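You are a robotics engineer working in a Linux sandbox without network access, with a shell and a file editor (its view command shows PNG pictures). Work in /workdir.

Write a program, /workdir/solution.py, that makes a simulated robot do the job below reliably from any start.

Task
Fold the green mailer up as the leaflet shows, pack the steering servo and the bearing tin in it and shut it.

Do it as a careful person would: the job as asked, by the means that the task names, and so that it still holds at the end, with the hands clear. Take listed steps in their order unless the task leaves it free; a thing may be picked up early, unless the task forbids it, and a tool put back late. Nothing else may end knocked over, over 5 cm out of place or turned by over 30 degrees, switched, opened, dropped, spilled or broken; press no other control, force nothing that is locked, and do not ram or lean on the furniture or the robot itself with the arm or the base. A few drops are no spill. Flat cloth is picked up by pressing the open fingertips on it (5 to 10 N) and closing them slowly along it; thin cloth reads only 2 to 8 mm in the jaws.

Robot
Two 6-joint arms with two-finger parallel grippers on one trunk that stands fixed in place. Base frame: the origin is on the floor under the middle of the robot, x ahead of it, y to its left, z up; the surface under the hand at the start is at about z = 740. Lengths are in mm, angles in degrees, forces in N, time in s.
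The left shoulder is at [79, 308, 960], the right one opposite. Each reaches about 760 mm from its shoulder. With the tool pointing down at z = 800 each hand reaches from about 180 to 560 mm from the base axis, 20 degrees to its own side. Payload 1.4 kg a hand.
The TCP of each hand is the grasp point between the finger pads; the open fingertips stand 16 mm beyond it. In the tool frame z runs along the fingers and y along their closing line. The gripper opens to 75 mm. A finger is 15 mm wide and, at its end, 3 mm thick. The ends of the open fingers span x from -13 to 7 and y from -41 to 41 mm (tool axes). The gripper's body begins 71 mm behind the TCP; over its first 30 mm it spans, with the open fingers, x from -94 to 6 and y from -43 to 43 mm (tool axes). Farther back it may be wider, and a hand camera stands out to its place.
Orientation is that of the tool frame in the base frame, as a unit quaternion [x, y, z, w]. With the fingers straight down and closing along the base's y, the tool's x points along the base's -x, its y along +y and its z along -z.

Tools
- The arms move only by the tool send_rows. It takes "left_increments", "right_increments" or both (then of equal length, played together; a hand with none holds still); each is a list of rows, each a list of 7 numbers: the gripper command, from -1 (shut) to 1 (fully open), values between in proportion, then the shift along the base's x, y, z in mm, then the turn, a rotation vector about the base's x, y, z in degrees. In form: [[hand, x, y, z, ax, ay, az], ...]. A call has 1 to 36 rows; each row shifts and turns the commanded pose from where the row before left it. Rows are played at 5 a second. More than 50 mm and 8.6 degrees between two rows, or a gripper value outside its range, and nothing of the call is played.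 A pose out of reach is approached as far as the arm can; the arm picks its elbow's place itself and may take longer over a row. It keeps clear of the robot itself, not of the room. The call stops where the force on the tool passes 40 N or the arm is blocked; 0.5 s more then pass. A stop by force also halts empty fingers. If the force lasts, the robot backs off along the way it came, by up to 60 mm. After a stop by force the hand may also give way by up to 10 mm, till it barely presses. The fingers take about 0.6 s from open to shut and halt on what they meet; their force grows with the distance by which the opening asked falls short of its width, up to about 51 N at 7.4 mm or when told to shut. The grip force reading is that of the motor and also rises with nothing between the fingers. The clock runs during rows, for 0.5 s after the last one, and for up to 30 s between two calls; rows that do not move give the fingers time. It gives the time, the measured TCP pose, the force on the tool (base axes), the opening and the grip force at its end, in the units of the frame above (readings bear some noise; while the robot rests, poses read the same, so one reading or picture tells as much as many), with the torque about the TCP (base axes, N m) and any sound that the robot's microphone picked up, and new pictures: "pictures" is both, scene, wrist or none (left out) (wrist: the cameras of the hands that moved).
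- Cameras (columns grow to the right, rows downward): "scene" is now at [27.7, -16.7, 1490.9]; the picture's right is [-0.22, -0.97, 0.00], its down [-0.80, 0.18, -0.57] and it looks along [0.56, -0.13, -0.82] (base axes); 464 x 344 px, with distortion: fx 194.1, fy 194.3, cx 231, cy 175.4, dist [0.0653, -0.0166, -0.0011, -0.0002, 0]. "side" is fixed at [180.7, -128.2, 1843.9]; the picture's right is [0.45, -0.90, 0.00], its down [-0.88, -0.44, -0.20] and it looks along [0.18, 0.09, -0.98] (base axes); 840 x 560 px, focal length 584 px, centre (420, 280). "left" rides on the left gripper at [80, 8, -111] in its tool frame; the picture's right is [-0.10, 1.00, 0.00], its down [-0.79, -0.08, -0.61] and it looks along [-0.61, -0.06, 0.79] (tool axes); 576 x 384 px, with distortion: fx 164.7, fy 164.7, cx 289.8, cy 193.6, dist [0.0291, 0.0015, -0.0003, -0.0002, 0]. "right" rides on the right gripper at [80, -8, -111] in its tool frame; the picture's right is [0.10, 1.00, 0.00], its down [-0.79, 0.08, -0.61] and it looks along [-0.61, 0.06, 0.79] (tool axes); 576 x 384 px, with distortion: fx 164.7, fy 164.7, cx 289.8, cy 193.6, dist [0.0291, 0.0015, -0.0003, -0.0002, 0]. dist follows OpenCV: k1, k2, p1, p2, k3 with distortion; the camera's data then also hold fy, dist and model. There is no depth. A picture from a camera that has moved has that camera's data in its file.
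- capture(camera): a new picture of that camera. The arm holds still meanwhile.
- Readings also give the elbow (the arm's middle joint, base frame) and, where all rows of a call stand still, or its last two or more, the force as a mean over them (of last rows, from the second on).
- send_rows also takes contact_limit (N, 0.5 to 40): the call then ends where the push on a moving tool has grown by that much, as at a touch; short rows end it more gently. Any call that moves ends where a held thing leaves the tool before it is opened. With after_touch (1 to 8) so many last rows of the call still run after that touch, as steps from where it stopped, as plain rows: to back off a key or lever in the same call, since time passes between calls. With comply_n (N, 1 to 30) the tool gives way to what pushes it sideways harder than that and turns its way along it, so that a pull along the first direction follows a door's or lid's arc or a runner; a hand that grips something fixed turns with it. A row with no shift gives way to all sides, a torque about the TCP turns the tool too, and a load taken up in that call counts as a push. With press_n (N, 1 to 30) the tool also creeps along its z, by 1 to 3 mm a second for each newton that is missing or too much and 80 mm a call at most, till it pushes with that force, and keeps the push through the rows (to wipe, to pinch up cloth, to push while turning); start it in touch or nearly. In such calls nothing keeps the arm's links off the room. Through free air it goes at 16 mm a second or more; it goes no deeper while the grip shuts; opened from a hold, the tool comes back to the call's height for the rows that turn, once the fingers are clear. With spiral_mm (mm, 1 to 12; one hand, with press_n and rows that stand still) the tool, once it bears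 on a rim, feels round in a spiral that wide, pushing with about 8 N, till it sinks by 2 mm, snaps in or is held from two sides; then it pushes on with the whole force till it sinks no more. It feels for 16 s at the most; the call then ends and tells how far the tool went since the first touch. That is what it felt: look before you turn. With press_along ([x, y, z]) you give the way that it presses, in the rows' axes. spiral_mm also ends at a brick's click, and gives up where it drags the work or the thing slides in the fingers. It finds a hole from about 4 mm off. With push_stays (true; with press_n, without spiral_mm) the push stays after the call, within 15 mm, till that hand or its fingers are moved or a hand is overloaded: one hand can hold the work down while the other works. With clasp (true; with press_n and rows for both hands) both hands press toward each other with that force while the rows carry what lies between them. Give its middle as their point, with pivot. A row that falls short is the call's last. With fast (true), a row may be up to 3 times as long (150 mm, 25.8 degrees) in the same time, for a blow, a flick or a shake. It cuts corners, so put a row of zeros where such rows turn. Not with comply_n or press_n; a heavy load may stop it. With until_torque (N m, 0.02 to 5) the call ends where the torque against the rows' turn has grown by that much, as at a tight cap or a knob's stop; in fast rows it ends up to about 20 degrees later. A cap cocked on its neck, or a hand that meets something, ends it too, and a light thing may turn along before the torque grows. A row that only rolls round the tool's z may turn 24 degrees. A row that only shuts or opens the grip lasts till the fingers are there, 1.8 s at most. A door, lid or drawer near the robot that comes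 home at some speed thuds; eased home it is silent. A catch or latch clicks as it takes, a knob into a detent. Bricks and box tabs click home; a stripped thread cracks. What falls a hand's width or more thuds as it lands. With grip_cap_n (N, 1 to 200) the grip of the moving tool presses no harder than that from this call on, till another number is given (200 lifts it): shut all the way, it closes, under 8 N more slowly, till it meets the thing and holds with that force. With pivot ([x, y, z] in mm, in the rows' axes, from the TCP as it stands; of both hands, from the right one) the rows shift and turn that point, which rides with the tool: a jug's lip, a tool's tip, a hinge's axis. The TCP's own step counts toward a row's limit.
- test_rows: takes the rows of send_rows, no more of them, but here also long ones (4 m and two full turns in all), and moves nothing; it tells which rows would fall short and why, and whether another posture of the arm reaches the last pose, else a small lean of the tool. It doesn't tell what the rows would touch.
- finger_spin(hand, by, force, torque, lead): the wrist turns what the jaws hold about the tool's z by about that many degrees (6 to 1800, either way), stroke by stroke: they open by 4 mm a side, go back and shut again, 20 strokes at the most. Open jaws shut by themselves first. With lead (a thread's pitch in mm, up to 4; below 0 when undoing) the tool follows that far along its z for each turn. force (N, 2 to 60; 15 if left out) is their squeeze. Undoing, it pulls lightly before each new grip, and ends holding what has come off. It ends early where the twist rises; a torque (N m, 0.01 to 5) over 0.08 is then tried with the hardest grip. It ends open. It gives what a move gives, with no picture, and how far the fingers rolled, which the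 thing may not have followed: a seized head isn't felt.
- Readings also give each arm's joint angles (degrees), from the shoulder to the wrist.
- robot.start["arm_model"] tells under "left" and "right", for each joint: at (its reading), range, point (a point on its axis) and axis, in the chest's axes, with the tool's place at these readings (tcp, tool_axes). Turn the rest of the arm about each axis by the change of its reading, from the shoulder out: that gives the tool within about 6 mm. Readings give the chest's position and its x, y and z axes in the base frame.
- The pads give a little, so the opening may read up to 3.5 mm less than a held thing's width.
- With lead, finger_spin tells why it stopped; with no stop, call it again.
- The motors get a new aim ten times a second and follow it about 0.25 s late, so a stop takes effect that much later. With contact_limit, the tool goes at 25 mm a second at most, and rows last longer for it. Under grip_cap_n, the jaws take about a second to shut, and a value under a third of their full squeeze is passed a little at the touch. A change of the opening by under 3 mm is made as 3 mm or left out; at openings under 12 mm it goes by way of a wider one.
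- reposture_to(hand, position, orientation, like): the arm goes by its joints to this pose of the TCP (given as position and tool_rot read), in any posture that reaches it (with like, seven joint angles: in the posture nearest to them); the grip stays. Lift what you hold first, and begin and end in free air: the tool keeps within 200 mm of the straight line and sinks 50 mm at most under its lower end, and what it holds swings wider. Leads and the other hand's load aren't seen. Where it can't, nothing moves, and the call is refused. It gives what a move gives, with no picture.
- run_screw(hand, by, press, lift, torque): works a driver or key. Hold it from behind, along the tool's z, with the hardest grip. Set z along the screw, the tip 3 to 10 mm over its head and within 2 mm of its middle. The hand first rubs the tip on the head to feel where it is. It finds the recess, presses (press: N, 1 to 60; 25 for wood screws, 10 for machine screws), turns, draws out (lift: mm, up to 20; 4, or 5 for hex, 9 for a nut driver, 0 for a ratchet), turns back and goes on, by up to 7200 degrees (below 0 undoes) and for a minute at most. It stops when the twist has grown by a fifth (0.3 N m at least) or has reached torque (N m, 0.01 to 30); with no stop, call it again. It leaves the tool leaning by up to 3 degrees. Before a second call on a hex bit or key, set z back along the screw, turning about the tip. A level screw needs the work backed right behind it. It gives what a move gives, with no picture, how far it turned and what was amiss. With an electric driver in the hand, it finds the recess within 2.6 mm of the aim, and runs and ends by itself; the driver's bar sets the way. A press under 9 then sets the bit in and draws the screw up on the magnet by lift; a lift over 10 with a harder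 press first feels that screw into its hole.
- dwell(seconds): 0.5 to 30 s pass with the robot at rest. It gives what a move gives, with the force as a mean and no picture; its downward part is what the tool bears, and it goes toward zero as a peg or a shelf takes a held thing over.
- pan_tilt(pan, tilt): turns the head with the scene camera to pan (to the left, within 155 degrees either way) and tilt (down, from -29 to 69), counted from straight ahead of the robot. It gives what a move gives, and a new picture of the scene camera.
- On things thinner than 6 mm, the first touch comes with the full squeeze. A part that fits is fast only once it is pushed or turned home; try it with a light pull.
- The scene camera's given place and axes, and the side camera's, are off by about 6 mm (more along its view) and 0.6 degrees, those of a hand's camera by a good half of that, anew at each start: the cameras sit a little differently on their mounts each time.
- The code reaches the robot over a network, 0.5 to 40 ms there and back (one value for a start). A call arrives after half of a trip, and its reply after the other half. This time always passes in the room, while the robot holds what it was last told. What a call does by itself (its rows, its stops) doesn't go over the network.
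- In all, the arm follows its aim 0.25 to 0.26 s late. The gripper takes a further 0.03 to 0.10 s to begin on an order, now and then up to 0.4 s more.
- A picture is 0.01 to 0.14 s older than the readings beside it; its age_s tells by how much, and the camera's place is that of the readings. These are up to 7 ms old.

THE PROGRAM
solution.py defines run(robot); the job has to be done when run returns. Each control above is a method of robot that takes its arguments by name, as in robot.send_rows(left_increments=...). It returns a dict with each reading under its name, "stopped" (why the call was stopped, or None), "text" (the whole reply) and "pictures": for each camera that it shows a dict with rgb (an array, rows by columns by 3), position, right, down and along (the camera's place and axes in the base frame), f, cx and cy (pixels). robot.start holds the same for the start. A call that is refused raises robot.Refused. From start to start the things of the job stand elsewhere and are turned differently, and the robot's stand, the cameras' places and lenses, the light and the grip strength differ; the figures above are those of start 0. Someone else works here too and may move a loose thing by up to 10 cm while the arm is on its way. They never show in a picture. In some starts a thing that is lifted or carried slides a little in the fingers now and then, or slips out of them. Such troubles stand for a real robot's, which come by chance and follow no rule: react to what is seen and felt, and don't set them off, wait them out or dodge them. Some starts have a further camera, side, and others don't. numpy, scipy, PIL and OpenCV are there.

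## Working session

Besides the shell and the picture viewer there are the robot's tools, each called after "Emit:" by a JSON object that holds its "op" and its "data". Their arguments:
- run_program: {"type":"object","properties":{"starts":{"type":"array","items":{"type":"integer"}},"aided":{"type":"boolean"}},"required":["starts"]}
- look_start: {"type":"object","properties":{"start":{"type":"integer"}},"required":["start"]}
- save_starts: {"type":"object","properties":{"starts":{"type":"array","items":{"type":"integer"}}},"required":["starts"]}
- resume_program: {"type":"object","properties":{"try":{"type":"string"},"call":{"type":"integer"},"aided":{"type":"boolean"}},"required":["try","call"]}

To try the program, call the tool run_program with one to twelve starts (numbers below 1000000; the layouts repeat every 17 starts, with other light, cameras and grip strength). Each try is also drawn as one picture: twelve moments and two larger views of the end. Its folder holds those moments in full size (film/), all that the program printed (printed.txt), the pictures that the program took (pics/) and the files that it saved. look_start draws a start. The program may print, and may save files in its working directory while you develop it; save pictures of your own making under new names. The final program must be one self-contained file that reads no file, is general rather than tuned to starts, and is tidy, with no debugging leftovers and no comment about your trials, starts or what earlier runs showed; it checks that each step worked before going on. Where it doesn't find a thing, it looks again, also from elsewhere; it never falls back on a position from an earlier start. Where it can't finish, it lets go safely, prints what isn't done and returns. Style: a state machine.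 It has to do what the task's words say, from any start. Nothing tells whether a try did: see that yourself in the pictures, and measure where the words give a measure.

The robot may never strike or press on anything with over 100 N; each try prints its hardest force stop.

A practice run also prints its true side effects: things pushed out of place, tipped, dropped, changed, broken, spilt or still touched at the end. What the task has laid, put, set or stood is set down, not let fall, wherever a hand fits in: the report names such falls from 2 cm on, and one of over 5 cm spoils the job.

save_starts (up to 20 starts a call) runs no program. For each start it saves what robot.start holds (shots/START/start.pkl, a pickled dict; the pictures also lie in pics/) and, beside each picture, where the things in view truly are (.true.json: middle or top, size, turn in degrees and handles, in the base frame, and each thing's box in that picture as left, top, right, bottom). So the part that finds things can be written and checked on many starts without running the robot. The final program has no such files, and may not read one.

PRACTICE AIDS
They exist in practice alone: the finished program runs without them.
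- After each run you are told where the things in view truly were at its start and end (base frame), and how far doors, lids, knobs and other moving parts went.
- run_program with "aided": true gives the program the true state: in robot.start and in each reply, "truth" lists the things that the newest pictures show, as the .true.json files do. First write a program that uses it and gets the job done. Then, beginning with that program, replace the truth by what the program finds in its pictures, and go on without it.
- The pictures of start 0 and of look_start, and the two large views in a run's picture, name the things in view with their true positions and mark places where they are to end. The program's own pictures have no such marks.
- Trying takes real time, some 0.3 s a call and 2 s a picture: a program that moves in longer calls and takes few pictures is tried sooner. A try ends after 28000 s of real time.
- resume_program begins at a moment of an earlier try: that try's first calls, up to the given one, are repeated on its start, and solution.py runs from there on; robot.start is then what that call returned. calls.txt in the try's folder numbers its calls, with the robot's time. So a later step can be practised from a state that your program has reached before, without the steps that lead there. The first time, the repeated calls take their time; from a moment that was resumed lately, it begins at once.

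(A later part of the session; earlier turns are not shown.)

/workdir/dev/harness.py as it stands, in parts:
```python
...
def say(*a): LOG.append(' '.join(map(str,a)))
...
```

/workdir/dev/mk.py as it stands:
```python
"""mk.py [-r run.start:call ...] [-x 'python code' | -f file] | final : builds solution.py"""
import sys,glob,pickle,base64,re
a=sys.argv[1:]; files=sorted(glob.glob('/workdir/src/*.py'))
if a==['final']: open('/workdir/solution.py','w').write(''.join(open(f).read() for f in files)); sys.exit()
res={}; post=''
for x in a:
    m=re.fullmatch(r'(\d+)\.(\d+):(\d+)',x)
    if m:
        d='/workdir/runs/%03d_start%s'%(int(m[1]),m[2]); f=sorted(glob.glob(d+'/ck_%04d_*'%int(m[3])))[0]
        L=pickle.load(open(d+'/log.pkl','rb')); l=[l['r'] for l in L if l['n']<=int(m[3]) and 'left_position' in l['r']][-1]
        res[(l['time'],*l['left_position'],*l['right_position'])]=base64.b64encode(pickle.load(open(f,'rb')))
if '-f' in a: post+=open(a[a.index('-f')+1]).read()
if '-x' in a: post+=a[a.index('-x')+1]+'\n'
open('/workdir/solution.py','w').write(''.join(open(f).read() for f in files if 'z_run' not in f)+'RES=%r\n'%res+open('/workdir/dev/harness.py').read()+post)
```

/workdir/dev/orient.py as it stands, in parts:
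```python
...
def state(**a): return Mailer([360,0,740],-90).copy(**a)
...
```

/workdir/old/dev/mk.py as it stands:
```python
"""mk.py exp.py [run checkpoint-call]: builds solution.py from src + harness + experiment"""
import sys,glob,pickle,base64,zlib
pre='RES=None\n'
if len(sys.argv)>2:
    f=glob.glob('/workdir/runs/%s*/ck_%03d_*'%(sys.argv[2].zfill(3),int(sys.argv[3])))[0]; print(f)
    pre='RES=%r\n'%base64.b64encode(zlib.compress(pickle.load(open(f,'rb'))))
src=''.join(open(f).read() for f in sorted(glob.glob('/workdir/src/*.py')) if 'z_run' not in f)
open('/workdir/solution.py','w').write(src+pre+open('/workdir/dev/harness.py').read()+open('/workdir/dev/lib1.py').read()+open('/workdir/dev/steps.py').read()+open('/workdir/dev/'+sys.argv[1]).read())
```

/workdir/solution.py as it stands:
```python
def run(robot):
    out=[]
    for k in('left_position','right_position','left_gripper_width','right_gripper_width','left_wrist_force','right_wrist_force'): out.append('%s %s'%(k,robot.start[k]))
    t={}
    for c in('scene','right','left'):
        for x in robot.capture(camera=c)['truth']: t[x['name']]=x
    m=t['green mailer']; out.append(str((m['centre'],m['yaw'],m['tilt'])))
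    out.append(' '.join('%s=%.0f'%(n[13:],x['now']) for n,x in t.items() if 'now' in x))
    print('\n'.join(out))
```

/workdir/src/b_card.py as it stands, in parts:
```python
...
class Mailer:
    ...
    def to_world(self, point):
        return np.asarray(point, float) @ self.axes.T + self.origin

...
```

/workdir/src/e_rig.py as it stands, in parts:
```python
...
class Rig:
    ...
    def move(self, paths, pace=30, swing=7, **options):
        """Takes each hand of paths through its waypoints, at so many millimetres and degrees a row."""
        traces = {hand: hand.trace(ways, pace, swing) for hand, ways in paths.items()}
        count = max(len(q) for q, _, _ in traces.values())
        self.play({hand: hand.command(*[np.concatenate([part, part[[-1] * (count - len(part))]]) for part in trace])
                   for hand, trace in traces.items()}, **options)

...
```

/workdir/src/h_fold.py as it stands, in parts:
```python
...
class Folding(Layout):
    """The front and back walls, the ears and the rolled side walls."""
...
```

```bash
cd /workdir; cat src/h_fold.py
```

```text
# ------------------------------------------------------------------ steps: folding
# A crease holds stiffly till it cracks, and then springs back by about two fifths. So each one is
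# cracked first, then folded far beyond its angle and held there for a while.

class Folding(Layout):
    """The front and back walls, the ears and the rolled side walls."""

    def crack_front(self):
        """Pinches the front wall between its edge and the base, and rocks the hand to bend it up."""
        m, hand = self.mailer, self.lid_side()
        x, axis, inward = -35 * np.sign(m.axes[0, 0]), -m.axes[:, 0], m.axes[:, 1]

        def pinch(angle, gap=0):
            heel = m.to_world([x, np.interp(angle, [12, 25], [-49, -52]), 2.5])
            edge = m.copy(front=angle).point("front", x, -113 - gap)
            tool = frame(toward(np.cross(axis, edge - heel), -EZ), x * m.axes[:, 0])
            return (heel + edge) / 2, tool, (heel - edge) / 2

        def rocked(angle):
            tip, tool, to_heel = pinch(angle)
            lift = np.interp(angle, [0, 17, 25, 35], [0, 6, 5, 2.5])
            on_heel = load(-(np.interp(angle, [26, 38], [22, 14]) + lift) * EZ, to_heel)
            on_edge = load(lift * turn(axis, angle) @ EZ + 5 * inward, -to_heel)
            return Way(tip, tool, push=on_heel + on_edge, rows=1)

        tip, tool, to_heel = pinch(0, 6)
        self.approach(hand, tip + 70 * EZ, tool, 70)
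        self.confirm(hand)
        self.descend(hand, tip + 8 * EZ, tool, 20)
        self.go(hand, Way(tip, rows=2), Way(push=load(-7 * EZ, 0.3 * to_heel)), Way(rows=1))
        tip, tool, to_heel = pinch(0)
        bearing_down = load(-22 * EZ, 0.8 * to_heel) + load(5 * inward)
        self.go(hand, Way(tip, tool, 58, rows=4), Way(rows=2), Way(push=bearing_down, rows=4), grip_cap_n=5)
        self.go(hand, Way(opening=45, rows=1), Way(rows=3), *map(rocked, range(2, 39, 4)), grip_cap_n=15)
        self.go(hand, Way(opening=72, push=RELAXED, rows=4), Way(hand.aimed()[0] + 60 * EZ), grip_cap_n=FULL_GRIP)
        m.angles["front"] = 10

    def fold_front(self):
        """Holds the base down, gets under the cracked front wall and pushes it up and over."""
        m, holder = self.mailer, self.lid_side()
        hand, x = self.other(holder), 40 * np.sign(m.axes[0, 0])
        tool = self.lean(hand, 40, 0, 0)

        def way(angle, effort=1):
            return self.behind("front", angle, "front", x, -100, tool, effort)

        self.press(holder, m.to_world([0, 40, CARD]), self.lean(holder, 35, 10, 30), 15)
        self.approach(hand, m.to_world([x, -151, 90]), tool, 0)
        self.descend(hand, m.to_world([x, -125, 6]), tool, 40)
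        self.go(hand, Way(m.to_world([x, -98, 4]), rows=4), Way(rows=1))
        self.go(hand, *map(way, np.linspace(15, 148, 30)), Way(rows=2))
        self.rig.wait(20)
        m.angles["front"] = 85
        self.go(hand, *[way(a, 0) for a in range(140, 59, -8)], Way(m.to_world([x, -110, 90])))
        self.lift_off(holder, 80)

    def crack_back(self):
        """Holds the back wall down and tips the base up by the front wall."""
        m, holder = self.mailer, self.lid_side()
        hand = self.other(holder)
        tool = self.over_front(hand, 0)
        self.press(holder, m.to_world([0, 88, CARD]), self.lean(holder, 48, 9, -8), 18)
        grip = self.grip_front(hand, -24 * np.sign(m.axes[0, 0]), 26, tool, check=False)
        way = self.tipping("back", grip, tool, 0.42)
        self.go(hand, *[way(a, np.interp(a, [0, 16, 28], [0, 3.5, 1.2])) for a in np.arange(2, 41, 2.5)], Way(rows=2))
        self.rig.wait(5)
        self.go(hand, *[way(a, 0) for a in np.linspace(36, 20, 5)], Way(opening=30, rows=3))
        tip, tool = hand.aimed()
        self.rig.move({hand: [hand.eased(tip + 45 * EZ - 15 * m.axes[:, 1], tool)],
                       holder: [Way(push=RELAXED, rows=4), Way(m.to_world([0, 110, 70]))]})
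        return ("raise_back",)

    def raise_back(self):
        """Holds the base down, which lifts the cracked lid, and raises the lid from under its far end."""
        m, hand = self.mailer, self.lid_side()
        holder, far = self.other(hand), np.sign(m.axes[0, 0])

        def way(angle, effort=1):
            tool = self.lean(hand, np.interp(angle, [25, 70], [50, 55]), 10, 0)
            return self.behind("back", angle, "tuck", 10 * far, 232, tool, effort)

        self.press(holder, m.to_world([15 * far, 15, CARD]), self.lean(holder, 15, 5, 0), 15, check=False)
        m.tipped, m.angles["back"] = False, max(m.angles["back"], 10)
        self.observe(hand)
        m = self.mailer
        if m.angles["back"] < 4:
            raise Trouble("the lid still lies flat")
        self.approach(hand, m.to_world([-15 * far, 295, 70]), way(0).tool, 0)
        self.go(hand, Way(m.to_world([-15 * far, 290, 10])), Way(rows=1))
        self.rig.settle([hand])
        self.go(hand, Way(m.to_world([-15 * far, 285, 5])), Way(m.to_world([10 * far, 238, 5]), rows=5), Way(rows=1))
        self.go(hand, *map(way, range(9, 88, 3)), Way(rows=2))
        self.rig.wait(15)
        m.angles["back"] = 46
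        self.go(hand, *[way(a, 0) for a in range(82, 36, -5)], Way(m.to_world([-15 * far, 270, 110])))
        self.lift_off(holder, 100)

    def set_upright(self):
        """Presses the base of a tipped box back onto the table."""
        m, hand = self.mailer, self.other(self.lid_side())
        self.press(hand, m.to_world([0, 15, CARD]), self.lean(hand, 15, 5, 0), 10)
        m.tipped = False
        self.lift_off(hand, 100)

    def fold_back(self):
        """Holds a side flap down and pushes the back wall up and over by the lid."""
        m, hand, holder = self.mailer, self.left, self.right

        def way(angle, effort=1, gap=0):
            ahead, bearing = np.interp(angle, [40, 90], [8.6, -5.2]), np.interp(angle, [40, 80, 140], [-15, -8, -42])
            x, tool = np.interp(angle, [65, 100], [-100, -50]), self.lean(hand, 60, ahead, bearing)
            pushing = self.behind("back", angle, "lid", x, 172, tool, effort, gap)
            down = -m.copy(back=angle).placements()["back"][0][:, 1]
            return pushing._replace(push=pushing.push + 0.5 * norm(pushing.push) * down)

        start, out = min(m.angles["back"], 65), self.outward(hand)
        self.press(holder, m.to_world([113, -29, CARD]), self.lean(holder, 52, 3, -2), 21)
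        first = way(start - 10, 0, 4)
        self.approach(hand, first.tip + 70 * out + 15 * EZ, first.tool, 0)
        self.go(hand, Way(first.tip, rows=5), *map(way, np.arange(start - 6, 151, 4)), Way(rows=2))
        self.rig.wait(20)
        m.angles["back"] = 85
        self.go(hand, *[way(a, 0) for a in range(144, 69, -6)], Way(way(72).tip + 90 * out + 10 * EZ))
        self.lift_off(holder, 50)

    def fold_ears(self, hand, walls):
        """Holds the base down and pushes the ears of these walls in, on a hand's side."""
        m, holder, s, out = self.mailer, self.other(hand), -hand.side, 45 * self.outward(hand)

        def way(wall, angle, effort=1, gap=0):
            name = wall + "_ear" + hand.mark
            y, leans = (72, [-20, 5, 17]) if wall == "back" else (-72, [22, 0, -12])
            tool = self.lean(hand, np.interp(angle, [30, 90], [28, 36]), np.interp(angle, [20, 90, 135], leans), -78)
            return self.behind(name, angle, name, 125 * s, y, tool, effort, gap)

        self.press(holder, m.to_world([-20 * s, 10, CARD]), self.lean(holder, 35, 12, 88), 15)
        for wall in walls:
            first = way(wall, 0, 0, 9)
            if wall == walls[0]:
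                self.approach(hand, first.tip + 1.3 * out + 50 * EZ, first.tool, 0)
            self.descend(hand, first.tip + out, first.tool, 10)
            self.go(hand, Way(first.tip, rows=4), Way(rows=1), *[way(wall, a) for a in range(0, 139, 6)], Way(rows=2))
            self.rig.wait(12)
            m.angles[wall + "_ear" + hand.mark] = 84
            self.go(hand, *[way(wall, a, 0) for a in range(130, 59, -10)], Way(way(wall, 60).tip + 1.3 * out + 10 * EZ))
        self.lift_off(holder, 8)

    def make_side(self, hand):
        """Raises a side wall, rolls it over the ears and clicks its tabs into the base."""
        holder, outer = self.other(hand), "outer" + hand.mark
        tool, cracked = self.lean(holder, 30, 6, 90), self.mailer.angles[outer] > 9
        if not cracked:
            self.press(hand, self.mailer.to_world([-128 * hand.side, -10, CARD]), self.lean(hand, 50, 36, -27), 12)
        grip = self.grip_front(holder, 47 * hand.side, 20, tool, upright=True, check=cracked)
        if not cracked:
            self.crack_side(hand, self.tipping(outer, grip, tool, 0.8))
        self.go(holder, Way(push=-8 * EZ), Way(rows=1))
        self.observe(hand)
        if self.mailer.angles[outer] < 6:
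            raise Trouble(f"the {hand.hand} side flap still lies flat")
        if self.mailer.angles["back"] < 82:
            self.right_back(hand)
        self.check_front(holder)
        if self.curl(hand) > 80:
            self.roll_again(hand)
        else:
            self.roll_side(hand)
        self.mailer.roll(hand.mark)
        self.click_side(hand)
        self.release_front(holder)

    def note_locked(self):
        """Counts a side wall as locked once it stands by itself, since a loose one springs back."""
        for hand in self.hands:
            if self.mailer.angles["outer" + hand.mark] > 82:
                self.mailer.roll(hand.mark)
                self.locked.add(hand)

    def crack_side(self, hand, way):
        """Tips the box by its front wall while the hand holds its side flap down."""
        m, tipper, s = self.mailer, self.other(hand), -hand.side
        self.go(tipper, *[way(a, np.interp(a, [0, 16, 28], [0, 3, 2])) for a in np.arange(2, 48, 2.5)], Way(rows=2))
        self.rig.wait(6)
        self.check_front(tipper)
        self.go(tipper, *[way(a, 0) for a in np.linspace(43, 24, 5)])
        self.go(hand, Way(push=RELAXED, rows=4), Way(m.to_world([130 * s, -14, 28]), rows=3), Way(rows=1),
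                Way(m.to_world([165 * s, -30, 60]), rows=3), Way(m.to_world([220 * s, -10, 110])))
        self.go(tipper, *[way(a, 0) for a in np.linspace(20, 0, 6)])
        m.angles["outer" + hand.mark] = 14

    def right_back(self, hand):
        """Pushes the back wall upright by a wing, so that the side wall can roll over its ear."""
        m, out, tool = self.mailer, self.outward(hand), self.lean(hand, 55, -5, -10)

        def way(angle, effort, gap=0):
            return self.behind("back", angle, "wing" + hand.mark, -103 * hand.side, 168, tool, effort, gap)

        first = way(min(m.angles["back"], 76) - 6, 0, 3)
        self.approach(hand, first.tip + 60 * out, tool, 0)
        self.go(hand, Way(first.tip, rows=4), *[way(a, 0.3) for a in range(72, 93, 4)], Way(rows=2))
        m.angles["back"] = 86
        self.go(hand, *[way(a, 0) for a in range(88, 75, -4)], Way(way(76, 0).tip + 90 * out))

    def curl(self, hand):
        """How far a side wall's end is bent in by a roll that was broken off; else nought."""
        bend = self.mailer.angles["top" + hand.mark] + self.mailer.angles["inner" + hand.mark]
        return bend if bend > 25 else 0

    def rolling(self, hand, a, slack=1):
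        """A waypoint for the side wall's three creases folded one after the other, by a degrees in all."""
        m, s, out, curl = self.mailer, -hand.side, self.outward(hand), self.curl(hand)
        outer, top, inner = [name + hand.mark for name in ("outer", "top", "inner")]
        rolled = m.copy(**{outer: min(a, 91), top: min(max(a - 91, curl), 90), inner: max(a - 181, 0)})
        tool = self.lean(hand, np.interp(a, [30, 90, 165, 200, 240], [50, 42, 35, 15, 0]),
                         np.interp(a, [25, 70], [8, 30]), np.interp(a, [90, 200], [-10, 0]))
        normal, across = rolled.normal(inner), toward(tool[:, 1], out)
        pad = rolled.point(inner, 197 * s, -8) - normal * pad_reach(tool, across, normal)
        pad[2] = max(pad[2] - np.interp(a, [215, 240, 255], [0, 4, 0]), TABLE + 6 + stand_off(tool, EZ))
        room = 92.2 + slack * np.interp(a, [180, 215, 245, 270], [14, 8, 6, 0]) - s * m.to_own(pad)[0]
        opening = np.interp(a + curl, [45, 95], [0, 72]) if a < 150 else np.clip(room / (across @ out), 0, 72)
        force = np.interp(a, [10, 90, 112, 125, 180], [0.3, 1, 3.5, 1.8, 2.5]) * normal
        if a > 181:
            force = np.interp(a, [180, 200, 215, 240], [2.5, 4, 2.5, 0]) * normal * EZ
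        return Way(pad + across * opening / 2, tool, opening, force, rows=1)

    def roll_side(self, hand):
        """One finger carries the flap's end up, over and down; the other comes down outside the wall."""
        start, out = min(self.mailer.angles["outer" + hand.mark], 60), self.outward(hand)
        first = self.rolling(hand, start - 7)
        self.approach(hand, first.tip + 50 * out + 70 * EZ, first.tool, first.opening)
        self.go(hand, Way(first.tip + 45 * out + 4 * EZ), Way(first.tip + 38 * out, rows=2))
        self.go(hand, Way(first.tip, rows=5), Way(rows=1))
        for stretch in ((start - 3, 90, 22), (95, 165, 15), (169, 200, 9), (206, 245, 8)):
            self.go(hand, *[self.rolling(hand, a) for a in np.linspace(*stretch)], Way(rows=2))

    def roll_again(self, hand):
        """Stands a wall that has sprung back from a roll up with one finger, and tucks its end in with the other."""
        tool, out = self.rolling(hand, 165).tool, self.outward(hand)
        tip = self.mailer.to_world([-92 * hand.side, -8, 28]) - 36 * toward(tool[:, 1], out)
        self.approach(hand, tip + 70 * out + 70 * EZ, tool, 72)
        self.go(hand, Way(tip + 70 * out), Way(tip, push=-4 * out - EZ, rows=12), Way(rows=2))
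        self.go(hand, self.rolling(hand, 212, 0)._replace(push=-2 * out - EZ, rows=8), Way(rows=2))
        self.go(hand, *[self.rolling(hand, a, 0) for a in np.linspace(216, 245, 8)], Way(rows=2))

    def click_side(self, hand):
        """Squeezes the double wall, then slides down it with an ever lighter grip till its tabs click."""
        m, tool = self.mailer, self.lean(hand, 0, 30, 0)

        def astride(width, height, opening, push=0, rows=2):
            return Way(m.to_world([-hand.side * (92.2 - width / 2), -8, height]), tool, opening, -push * EZ, rows)

        self.rig.heard = ""
        self.go(hand, astride(28, 22, 28), astride(20, 22, 20), astride(10, 22, 0), Way(rows=5), grip_cap_n=FULL_GRIP)
        if hand.width < 5:
            raise Trouble(f"the {hand.hand} side wall isn't in the jaws")
        for grip in (8, 9, 12, 6, 15):
            self.go(hand, astride(10, 22, 0, 10), astride(10, 12, 0, min(2 * grip, 20), rows=6), Way(rows=2),
                    grip_cap_n=grip)
            if self.rig.heard.count("click") >= 2:
                break
            self.go(hand, astride(10, 16, 0), Way(opening=15, rows=1), Way(rows=4), astride(12, 24, 15))
            self.go(hand, astride(10, 22, 0), Way(rows=6))
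        if "click" in self.rig.heard:
            self.locked.add(hand)
        self.go(hand, astride(10, 22, 0), astride(10, 24, 35), Way(rows=2))
        clear = hand.aimed()[0] + 62 * EZ - 15 * m.axes[:, 1]
        aside = clear + 110 * self.outward(hand) + 18 * EZ
        self.go(hand, Way(clear), Way(aside, self.lean(hand, 15, 15, 0)), grip_cap_n=FULL_GRIP)
```

```bash
cd /workdir; python3 dev/mk.py 135.6001:463 -f tmp/x.py; tail -60 solution.py | head -80
```

```text
    def observe(job,*hands):
        try: return obs(job,*hands)
        finally: compare(job)
    def confirm(job,hand):
        m=job.mailer; job.rig.robot.obs.append(('confirm',job.rig.robot.n+1,(m.origin,m.yaw,dict(m.angles)))); conf(job,hand)
    def spot_(th,view,around,span,*a):
        ok=spot(th,view,around,span,*a); t=TAP.truth.get(th.name)
        TAP.obs.append(('spot',view.n,th.name,around,span,t,TAP.gauge))
        if span!=130 or not ok: say('    spot',view.n,th.name[:5],span,'%.2f'%th.match,fmt(th.place[:2]) if ok else None,('e'+fmt((th.place-t['centre']-(TAP.gauge or [0])[0])[:2])+' %.0f'%((th.yaw-t['yaw']+90)%180-90)*(not th.round)) if ok and t else '')
        return ok
    def go_(job,hand,*w,**o):
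        go(job,hand,*w,**o); f=sys._getframe(1)
        if f.f_code.co_name in TRACE: rep(job,'%s:%d'%(f.f_code.co_name,f.f_lineno-f.f_code.co_firstlineno),hand)
    Bench.observe,Bench.confirm,Thing.spot,Bench.go=observe,confirm,spot_,go_
    command,read=Hand.command,Hand.read
    def command_(h,q,*a):
        out=command(h,q,*a); c=h.unchain(out[-1][0][None],out[-1][1][None])[0][0]
        TAP.obs.append(('cmd',TAP.n+1,h.hand,h.aim.copy(),c,h.heading.copy(),h.push.copy(),sys._getframe(3).f_code.co_name,len(q))); return out
    Hand.command=command_
    def read_(h,r): read(h,r); h.force=vec(*r[h.hand+'_wrist_force'])
    Hand.read=read_
Job.__getstate__=lambda job:{k:v for k,v in job.__dict__.items() if k!='troubles'}
def dev_step(job):
    tap=job.rig.robot; name=job.state[0]; job.rig.robot=None
    pickle.dump(zlib.compress(pickle.dumps((tap.n,tap.truth,tap.gauge,job))),open('ck_%04d_%s.pkl'%(tap.n,name),'wb')) if job.table else None; job.rig.robot=tap
    if name!='inspect': say(tap.n,name,*[getattr(a,'hand',None) or getattr(a,'name',None) or '' for a in job.state[1:]])
    job.state=job.step(*job.state)
    if name=='learn' and job.table: say('    table',job.table.near,job.table.far); compare(job)
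def run(robot):
    global TAP,print
    TAP=tap=Tap(robot); install(); real=print; print=lambda *a:say('  !!',tap.n,*a)
    try:
        if RES:
            tap.n,tap.truth,tap.gauge,job=_U(io.BytesIO(zlib.decompress(base64.b64decode(RES[min(RES,key=lambda k:norm(vec(*k)-vec(robot.start['time'],*robot.start['left_position'],*robot.start['right_position'])))])))).load(); job.rig.robot=tap; job.troubles=(Trouble,tap.Refused,ValueError); tap.log[0]['n']=tap.n; globals().get('patch',id)(job)
            tap.last=dict(tap.true_mailer().angles) if tap.truth else {}
        else: job=Job(tap)
        if 'experiment' in globals(): experiment(job)
        else:
            while job.state[0] not in('done','give_up') and not STOP(job): dev_step(job)
            if job.state[0] not in('done','give_up'): job.state,keep=('finished',)+job.state,job.state; job.state=keep; job.rig.robot=None; pickle.dump(zlib.compress(pickle.dumps((tap.n,tap.truth,tap.gauge,job))),open('ck_%04d_end.pkl'%tap.n,'wb'))
            else: job.finish()
            say(tap.n,'END',job.state[:2] if job.state[0]=='give_up' else job.state[0])
    except Exception: say(traceback.format_exc())
    finally:
        pickle.dump(tap.log,open('log.pkl','wb')); pickle.dump(tap.obs,open('obs.pkl','wb')); open('log.txt','w').write('\n'.join(LOG)+'\n'); real(LOG[-1][-300:])
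TRACE=('click_side',)
STOP=lambda job: job.state[0]!='make_side'
def click_side(self, hand):
    m, tool = self.mailer, self.lean(hand, 0, 30, 0)
    def astride(width, height, opening, push=0, rows=2):
        return Way(m.to_world([-hand.side * (92.2 - width / 2), -8, height]), tool, opening, -push * EZ, rows)
    self.rig.heard = ""
    self.rig.move({hand:[astride(28, 22, 28), astride(20, 22, 20), astride(10, 22, 0), Way(rows=5)]}, grip_cap_n=FULL_GRIP)
    for grip in (8, 9, 12, 12, 12, 13, 13, 14, 14, 15):
        self.go(hand, astride(10, 22, 0, 10), astride(10, 12, 0, min(2 * grip, 21), rows=6), Way(rows=2), grip_cap_n=grip)
        if self.rig.heard.count("click") >= 2: break
        self.rig.move({hand:[Way(push=-8*EZ,rows=3)]}); self.rig.wait(10)
        self.rig.move({hand:[astride(10, 16, 0), Way(opening=15, rows=1), Way(rows=4), astride(12, 24, 15)]})
        self.rig.move({hand:[astride(10, 22, 0), Way(rows=6)]})
Folding.click_side=click_side
```

Emit:
{"op": "resume_program", "data": {"try": "135_start6001", "call": 463, "aided": true}}

```text
start 6001: the program ran to its end; ended at 1127 s after 79 calls; force stops 0; side effects: px mailer right side is still touched; px mailer right inner is still touched; picture: runs/136_start6001/film.png
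truly, at the start (base frame, mm): green mailer middle [383.0, -140.0, 741.0], turned -120.0 degrees; steering servo middle [473.0, 240.0, 750.0], turned -125.0 degrees; green mailer inside top [386.0, -142.0, 743.0], turned -120.0 degrees; bearing tin middle [466.0, -376.0, 748.0], turned -86.0 degrees; green mailer right outer wall middle [323.0, -244.0, 741.0], turned to -0.0 degrees (shut 90.0, open 0.0); green mailer right wall top middle [306.0, -273.0, 741.0], turned to 0.0 degrees (shut 90.0, open 0.0); green mailer right inner wall middle [290.0, -301.0, 741.0], turned to 0.0 degrees (shut 90.0, open 0.0); green mailer right front ear middle [256.0, -195.0, 741.0], turned to -0.0 degrees (shut 90.0, open 0.0); green mailer right back ear middle [399.0, -277.0, 741.0], turned to 0.0 degrees (shut 90.0, open 0.0); green mailer front wall middle [310.0, -98.0, 741.0], turned to 0.0 degrees (shut 90.0, open 0.0); green mailer back wall middle [455.0, -182.0, 741.0], turned to -0.0 degrees (shut 90.0, open 0.0); green mailer right lid wing middle [476.0, -310.0, 741.0], turned to 0.0 degrees (shut 90.0, open 0.0); green mailer lid middle [526.0, -222.0, 741.0], turned to -0.0 degrees (shut 90.0, open 0.0); green mailer left outer wall middle [443.0, -35.0, 741.0], turned to -0.0 degrees (shut 90.0, open 0.0); green mailer left front ear middle [367.0, -3.0, 741.0], turned to -0.0 degrees (shut 90.0, open 0.0); green mailer left back ear middle [509.0, -84.0, 741.0], turned to 0.0 degrees (shut 90.0, open 0.0)
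truly, at the end (base frame, mm): green mailer middle [409.0, 0.0, 744.0], turned -88.0 degrees; steering servo middle [406.0, 438.0, 750.0], turned -178.0 degrees; green mailer inside top [412.0, 0.0, 746.0], turned -88.0 degrees; bearing tin middle [408.0, -433.0, 748.0], turned -146.0 degrees; green mailer right front ear middle [379.0, -89.0, 772.0], turned to 89.9 degrees (shut 90.0, open 0.0); green mailer right outer wall middle [410.0, -91.0, 774.0], turned to 90.4 degrees (shut 90.0, open 0.0); green mailer right inner wall middle [410.0, -85.0, 777.0], turned to 120.5 degrees (shut 90.0, open 0.0); green mailer right wall top middle [409.0, -88.0, 805.0], turned to 58.9 degrees (shut 90.0, open 0.0); green mailer right back ear middle [441.0, -87.0, 774.0], turned to 89.9 degrees (shut 90.0, open 0.0); green mailer left wall top middle [403.0, 87.0, 804.0], turned to 82.8 degrees (shut 90.0, open 0.0); green mailer left front ear middle [373.0, 86.0, 772.0], turned to 89.5 degrees (shut 90.0, open 0.0); green mailer left inner wall middle [404.0, 83.0, 776.0], turned to 96.4 degrees (shut 90.0, open 0.0); green mailer left outer wall middle [404.0, 90.0, 774.0], turned to 89.5 degrees (shut 90.0, open 0.0); green mailer front wall middle [352.0, -2.0, 771.0], turned to 87.9 degrees (shut 90.0, open 0.0); green mailer left back ear middle [435.0, 88.0, 775.0], turned to 89.5 degrees (shut 90.0, open 0.0); green mailer left lid wing middle [450.0, 102.0, 858.0], turned to 1.1 degrees (shut 90.0, open 0.0)
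truly, parts that move: green mailer right outer wall turns from 90 (shut) to 0 (open) degrees: -0 at the start, -0 to 90.5 on the way, 90.4 at the end; green mailer right wall top turns from 90 (shut) to 0 (open) degrees: 0 at the start, 0 to 64.5 on the way, 58.9 at the end; green mailer right inner wall turns from 90 (shut) to 0 (open) degrees: 0 at the start, -0.1 to 124.5 on the way, 120.5 at the end; green mailer right front ear turns from 90 (shut) to 0 (open) degrees: -0 at the start, -0 to 90.5 on the way, 89.9 at the end; green mailer right back ear turns from 90 (shut) to 0 (open) degrees: 0 at the start, 0 to 98.1 on the way, 89.9 at the end; green mailer front wall turns from 90 (shut) to 0 (open) degrees: 0 at the start, 0 to 91.5 on the way, 87.9 at the end; green mailer back wall turns from 90 (shut) to 0 (open) degrees: -0 at the start, -0 to 88.4 on the way, 88.4 at the end; green mailer right lid wing turns from 90 (shut) to 0 (open) degrees: 0 at the start, 0 to 0.1 on the way, 0.1 at the end
542 END inspect
```

```bash
cd /workdir; cut -c1-330 runs/136_*/log.txt
```

```text
463 make_side right
     (397,0) -89 e(-2,2) -0.4 TILT4 tR=31(+50) iR=71(-51)
      483 click_side:7  R(87,-8,7) e(-1,1,-5) r(1,0,1) F(-2,1,15) w9 front=87 oR=90 tR=64 iR=116 feR=90 beR=90 (404,0) -88 t0
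      489 click_side:7  R(87,-10,6) e(-0,-2,-6) r(-0,0,1) F(-1,0,18) w9 (404,-1) -88 t0
      495 click_side:7  R(89,-12,12) e(2,-4,0) r(-1,0,1) F(0,-3,27) w9 tR=61 iR=119 (405,-1) -88 t0
      501 click_side:7  R(90,-12,14) e(2,-4,2) r(-1,-0,1) F(0,-4,29) w8 (405,-1) -88 t0
      507 click_side:7  R(89,-12,14) e(2,-4,2) r(-0,-0,1) F(2,-4,29) w9 (405,-1) -88 t0
      513 click_side:7  R(89,-12,14) e(2,-4,2) r(-1,-0,1) F(0,-3,29) w8 (406,-1) -88 t0
      519 click_side:7  R(89,-12,14) e(2,-4,2) r(-1,-0,1) F(1,-3,27) w8 (406,-1) -88 t0
      525 click_side:7  R(90,-12,13) e(2,-4,1) r(-1,-0,1) F(1,-3,27) w9 (406,-1) -88 t0
      531 click_side:7  R(90,-12,13) e(2,-4,1) r(-1,-0,1) F(2,-2,28) w8 (406,-1) -88 t0
      537 click_side:7  R(88,-10,9) e(1,-2,-3) r(0,-0,1) F(1,-1,23) w9 tR=62 (407,-1) -88 t0
542 END inspect
```

View /workdir/runs/136_start6001/film.png

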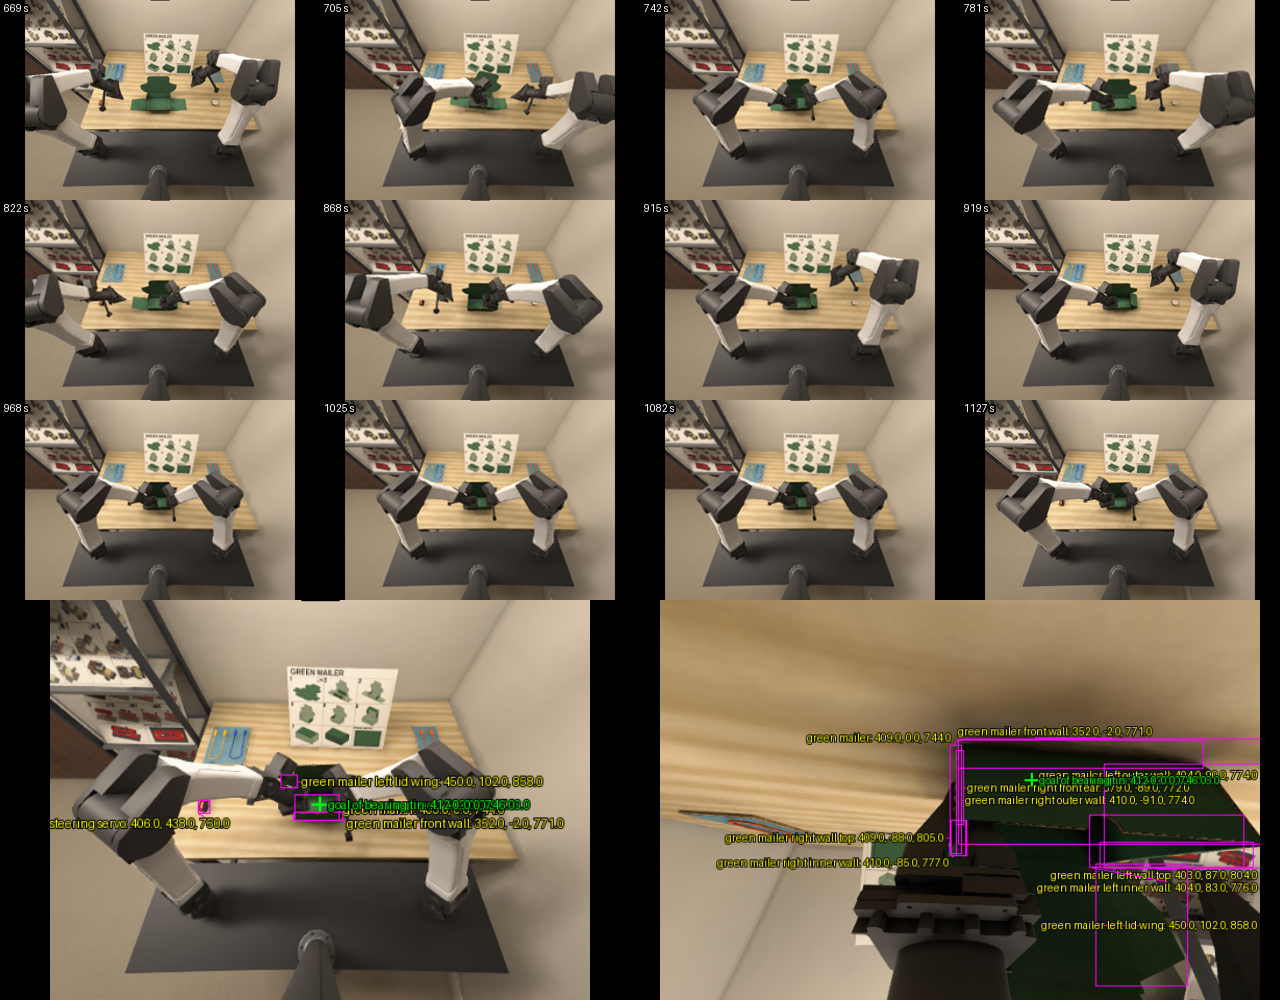

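```bash
cd /workdir; grep -n "def lean" -A14 src/*.py
cat > tmp/x.py <<'E'
TRACE=('click_side',)
STOP=lambda job: job.state[0]!='make_side'
def click_side(self, hand):
    m = self.mailer
    def astride(width, height, opening, push=0, rows=2, lean=0):
        return Way(m.to_world([-hand.side * (92.2 - width / 2), -8, height]), self.lean(hand, lean, 30, 0), opening, -push * EZ, rows)
    self.rig.heard = ""
    self.rig.move({hand:[astride(28, 22, 28), astride(20, 22, 20), astride(10, 22, 0), Way(rows=5)]}, grip_cap_n=FULL_GRIP)
    for grip,lean in ((8,-5), (9,-5), (9,-9), (11,-9), (9,-13)):
        self.go(hand, astride(10, 22, 0, 10,lean=lean), astride(10, 12, 0, min(2 * grip, 21), rows=6,lean=lean), Way(rows=2), grip_cap_n=grip)
        say(self.rig.heard)
        if self.rig.heard.count("click") >= 2: break
        self.rig.move({hand:[astride(10, 16, 0,lean=lean), Way(opening=19, rows=1), Way(rows=4), astride(12, 24, 19,lean=lean)]})
        self.rig.move({hand:[astride(10, 22, 0,lean=lean), Way(rows=6)]})
Folding.click_side=click_side
E
python3 dev/mk.py 135.6001:463 -f tmp/x.py
```

```text
src/f_bench.py:50:    def lean(self, hand, inward, ahead, bearing):
src/f_bench.py-51-        """A posture that is square to the mailer."""
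src/f_bench.py-52-        return turn(EZ, (self.mailer.yaw + 45) % 90 - 45) @ posture(hand.side, inward, ahead, bearing)
src/f_bench.py-53-
src/f_bench.py-54-    def go(self, hand, *ways, **options):
src/f_bench.py-55-        self.rig.move({hand: ways}, **options)
src/f_bench.py-56-
src/f_bench.py-57-    def clearance(self, hand, ways):
src/f_bench.py-58-        """How near the hand comes, along these waypoints, to the card, the robot and what stands at the back."""
src/f_bench.py-59-        try:
src/f_bench.py-60-            middles, radii = hand.balls(*hand.trace(ways, 20, 7)[:2])
src/f_bench.py-61-        except Trouble:
src/f_bench.py-62-            return -np.inf
src/f_bench.py-63-        other, (x, y, z) = self.other(hand), middles.T
src/f_bench.py-64-        their_middles, their_radii = other.balls(other.aim[None], vec(other.opening))
```

Emit:
{"op": "resume_program", "data": {"try": "135_start6001", "call": 463, "aided": true}}

```text
start 6001: the program ran to its end; ended at 967 s after 35 calls; force stops 0; side effects: px mailer is still touched; px mailer front is still touched; px mailer right side is still touched; px mailer right inner is still touched; picture: runs/137_start6001/film.png
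truly, at the start (base frame, mm): green mailer middle [383.0, -140.0, 741.0], turned -120.0 degrees; steering servo middle [473.0, 240.0, 750.0], turned -125.0 degrees; green mailer inside top [386.0, -142.0, 743.0], turned -120.0 degrees; bearing tin middle [466.0, -376.0, 748.0], turned -86.0 degrees; green mailer right outer wall middle [323.0, -244.0, 741.0], turned to -0.0 degrees (shut 90.0, open 0.0); green mailer right wall top middle [306.0, -273.0, 741.0], turned to 0.0 degrees (shut 90.0, open 0.0); green mailer right inner wall middle [290.0, -301.0, 741.0], turned to 0.0 degrees (shut 90.0, open 0.0); green mailer right front ear middle [256.0, -195.0, 741.0], turned to -0.0 degrees (shut 90.0, open 0.0); green mailer right back ear middle [399.0, -277.0, 741.0], turned to 0.0 degrees (shut 90.0, open 0.0); green mailer front wall middle [310.0, -98.0, 741.0], turned to 0.0 degrees (shut 90.0, open 0.0); green mailer back wall middle [455.0, -182.0, 741.0], turned to -0.0 degrees (shut 90.0, open 0.0); green mailer right lid wing middle [476.0, -310.0, 741.0], turned to 0.0 degrees (shut 90.0, open 0.0); green mailer lid middle [526.0, -222.0, 741.0], turned to -0.0 degrees (shut 90.0, open 0.0); green mailer left outer wall middle [443.0, -35.0, 741.0], turned to -0.0 degrees (shut 90.0, open 0.0); green mailer left front ear middle [367.0, -3.0, 741.0], turned to -0.0 degrees (shut 90.0, open 0.0); green mailer left back ear middle [509.0, -84.0, 741.0], turned to 0.0 degrees (shut 90.0, open 0.0)
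truly, at the end (base frame, mm): green mailer middle [405.0, -1.0, 742.0], turned -89.0 degrees; steering servo middle [406.0, 438.0, 750.0], turned -178.0 degrees; green mailer inside top [409.0, -1.0, 744.0], turned -89.0 degrees; bearing tin middle [408.0, -433.0, 748.0], turned -146.0 degrees; green mailer right front ear middle [375.0, -89.0, 771.0], turned to 90.0 degrees (shut 90.0, open 0.0); green mailer right outer wall middle [407.0, -91.0, 772.0], turned to 90.4 degrees (shut 90.0, open 0.0); green mailer right inner wall middle [406.0, -85.0, 776.0], turned to 118.5 degrees (shut 90.0, open 0.0); green mailer right wall top middle [406.0, -88.0, 803.0], turned to 61.1 degrees (shut 90.0, open 0.0); green mailer right back ear middle [438.0, -87.0, 772.0], turned to 90.0 degrees (shut 90.0, open 0.0); green mailer left wall top middle [402.0, 87.0, 802.0], turned to 82.9 degrees (shut 90.0, open 0.0); green mailer left inner wall middle [403.0, 83.0, 773.0], turned to 96.3 degrees (shut 90.0, open 0.0); green mailer front wall middle [349.0, -2.0, 771.0], turned to 87.3 degrees (shut 90.0, open 0.0); green mailer left outer wall middle [403.0, 90.0, 772.0], turned to 89.5 degrees (shut 90.0, open 0.0); green mailer right lid wing middle [456.0, -101.0, 855.0], turned to 0.1 degrees (shut 90.0, open 0.0); green mailer back wall middle [459.0, 0.0, 773.0], turned to 88.7 degrees (shut 90.0, open 0.0); green mailer left lid wing middle [450.0, 101.0, 855.0], turned to 1.3 degrees (shut 90.0, open 0.0)
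truly, parts that move: green mailer right outer wall turns from 90 (shut) to 0 (open) degrees: -0 at the start, -0 to 90.5 on the way, 90.4 at the end; green mailer right wall top turns from 90 (shut) to 0 (open) degrees: 0 at the start, 0 to 62.8 on the way, 61.1 at the end; green mailer right inner wall turns from 90 (shut) to 0 (open) degrees: 0 at the start, 0 to 121.9 on the way, 118.5 at the end; green mailer right front ear turns from 90 (shut) to 0 (open) degrees: -0 at the start, -0 to 90 on the way, 90 at the end; green mailer right back ear turns from 90 (shut) to 0 (open) degrees: 0 at the start, 0 to 90 on the way, 90 at the end; green mailer front wall turns from 90 (shut) to 0 (open) degrees: 0 at the start, 0 to 89.9 on the way, 87.3 at the end; green mailer back wall turns from 90 (shut) to 0 (open) degrees: -0 at the start, -0 to 88.7 on the way, 88.7 at the end; green mailer right lid wing turns from 90 (shut) to 0 (open) degrees: 0 at the start, 0 to 0.1 on the way, 0.1 at the end
498 END recover
```

```bash
cd /workdir; cut -c1-330 runs/137_*/log.txt
```

```text
463 make_side right
     (399,-0) -89 e(-1,2) -0.4 TILT4 tR=31(+50) iR=71(-51)
      481 click_side:7  R(88,-9,7) e(1,-0,-5) r(0,0,-0) F(1,1,15) w11 front=88 oR=90 tR=62 iR=118 feR=90 beR=90 (405,0) -89 t2

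      485 click_side:7  R(88,-11,7) e(1,-3,-5) r(-0,0,0) F(1,1,18) w11 (405,0) -89 t1

      489 click_side:7  R(90,-11,7) e(2,-3,-5) r(-0,0,0) F(0,1,20) w15 (405,-1) -89 t1

      493 click_side:7  R(91,-12,7) e(4,-4,-5) r(-0,-0,0) F(1,-0,20) w15 (405,-1) -89 t1

      497 click_side:7  R(92,-12,8) e(5,-4,-4) r(-1,-1,1) F(2,1,19) w19 (405,-1) -89 t1

  !! 498 make_side: row 2 (row 2: the arm would meet the other arm; short by 24.0 mm and 4.0 degrees)
498 END recover
```

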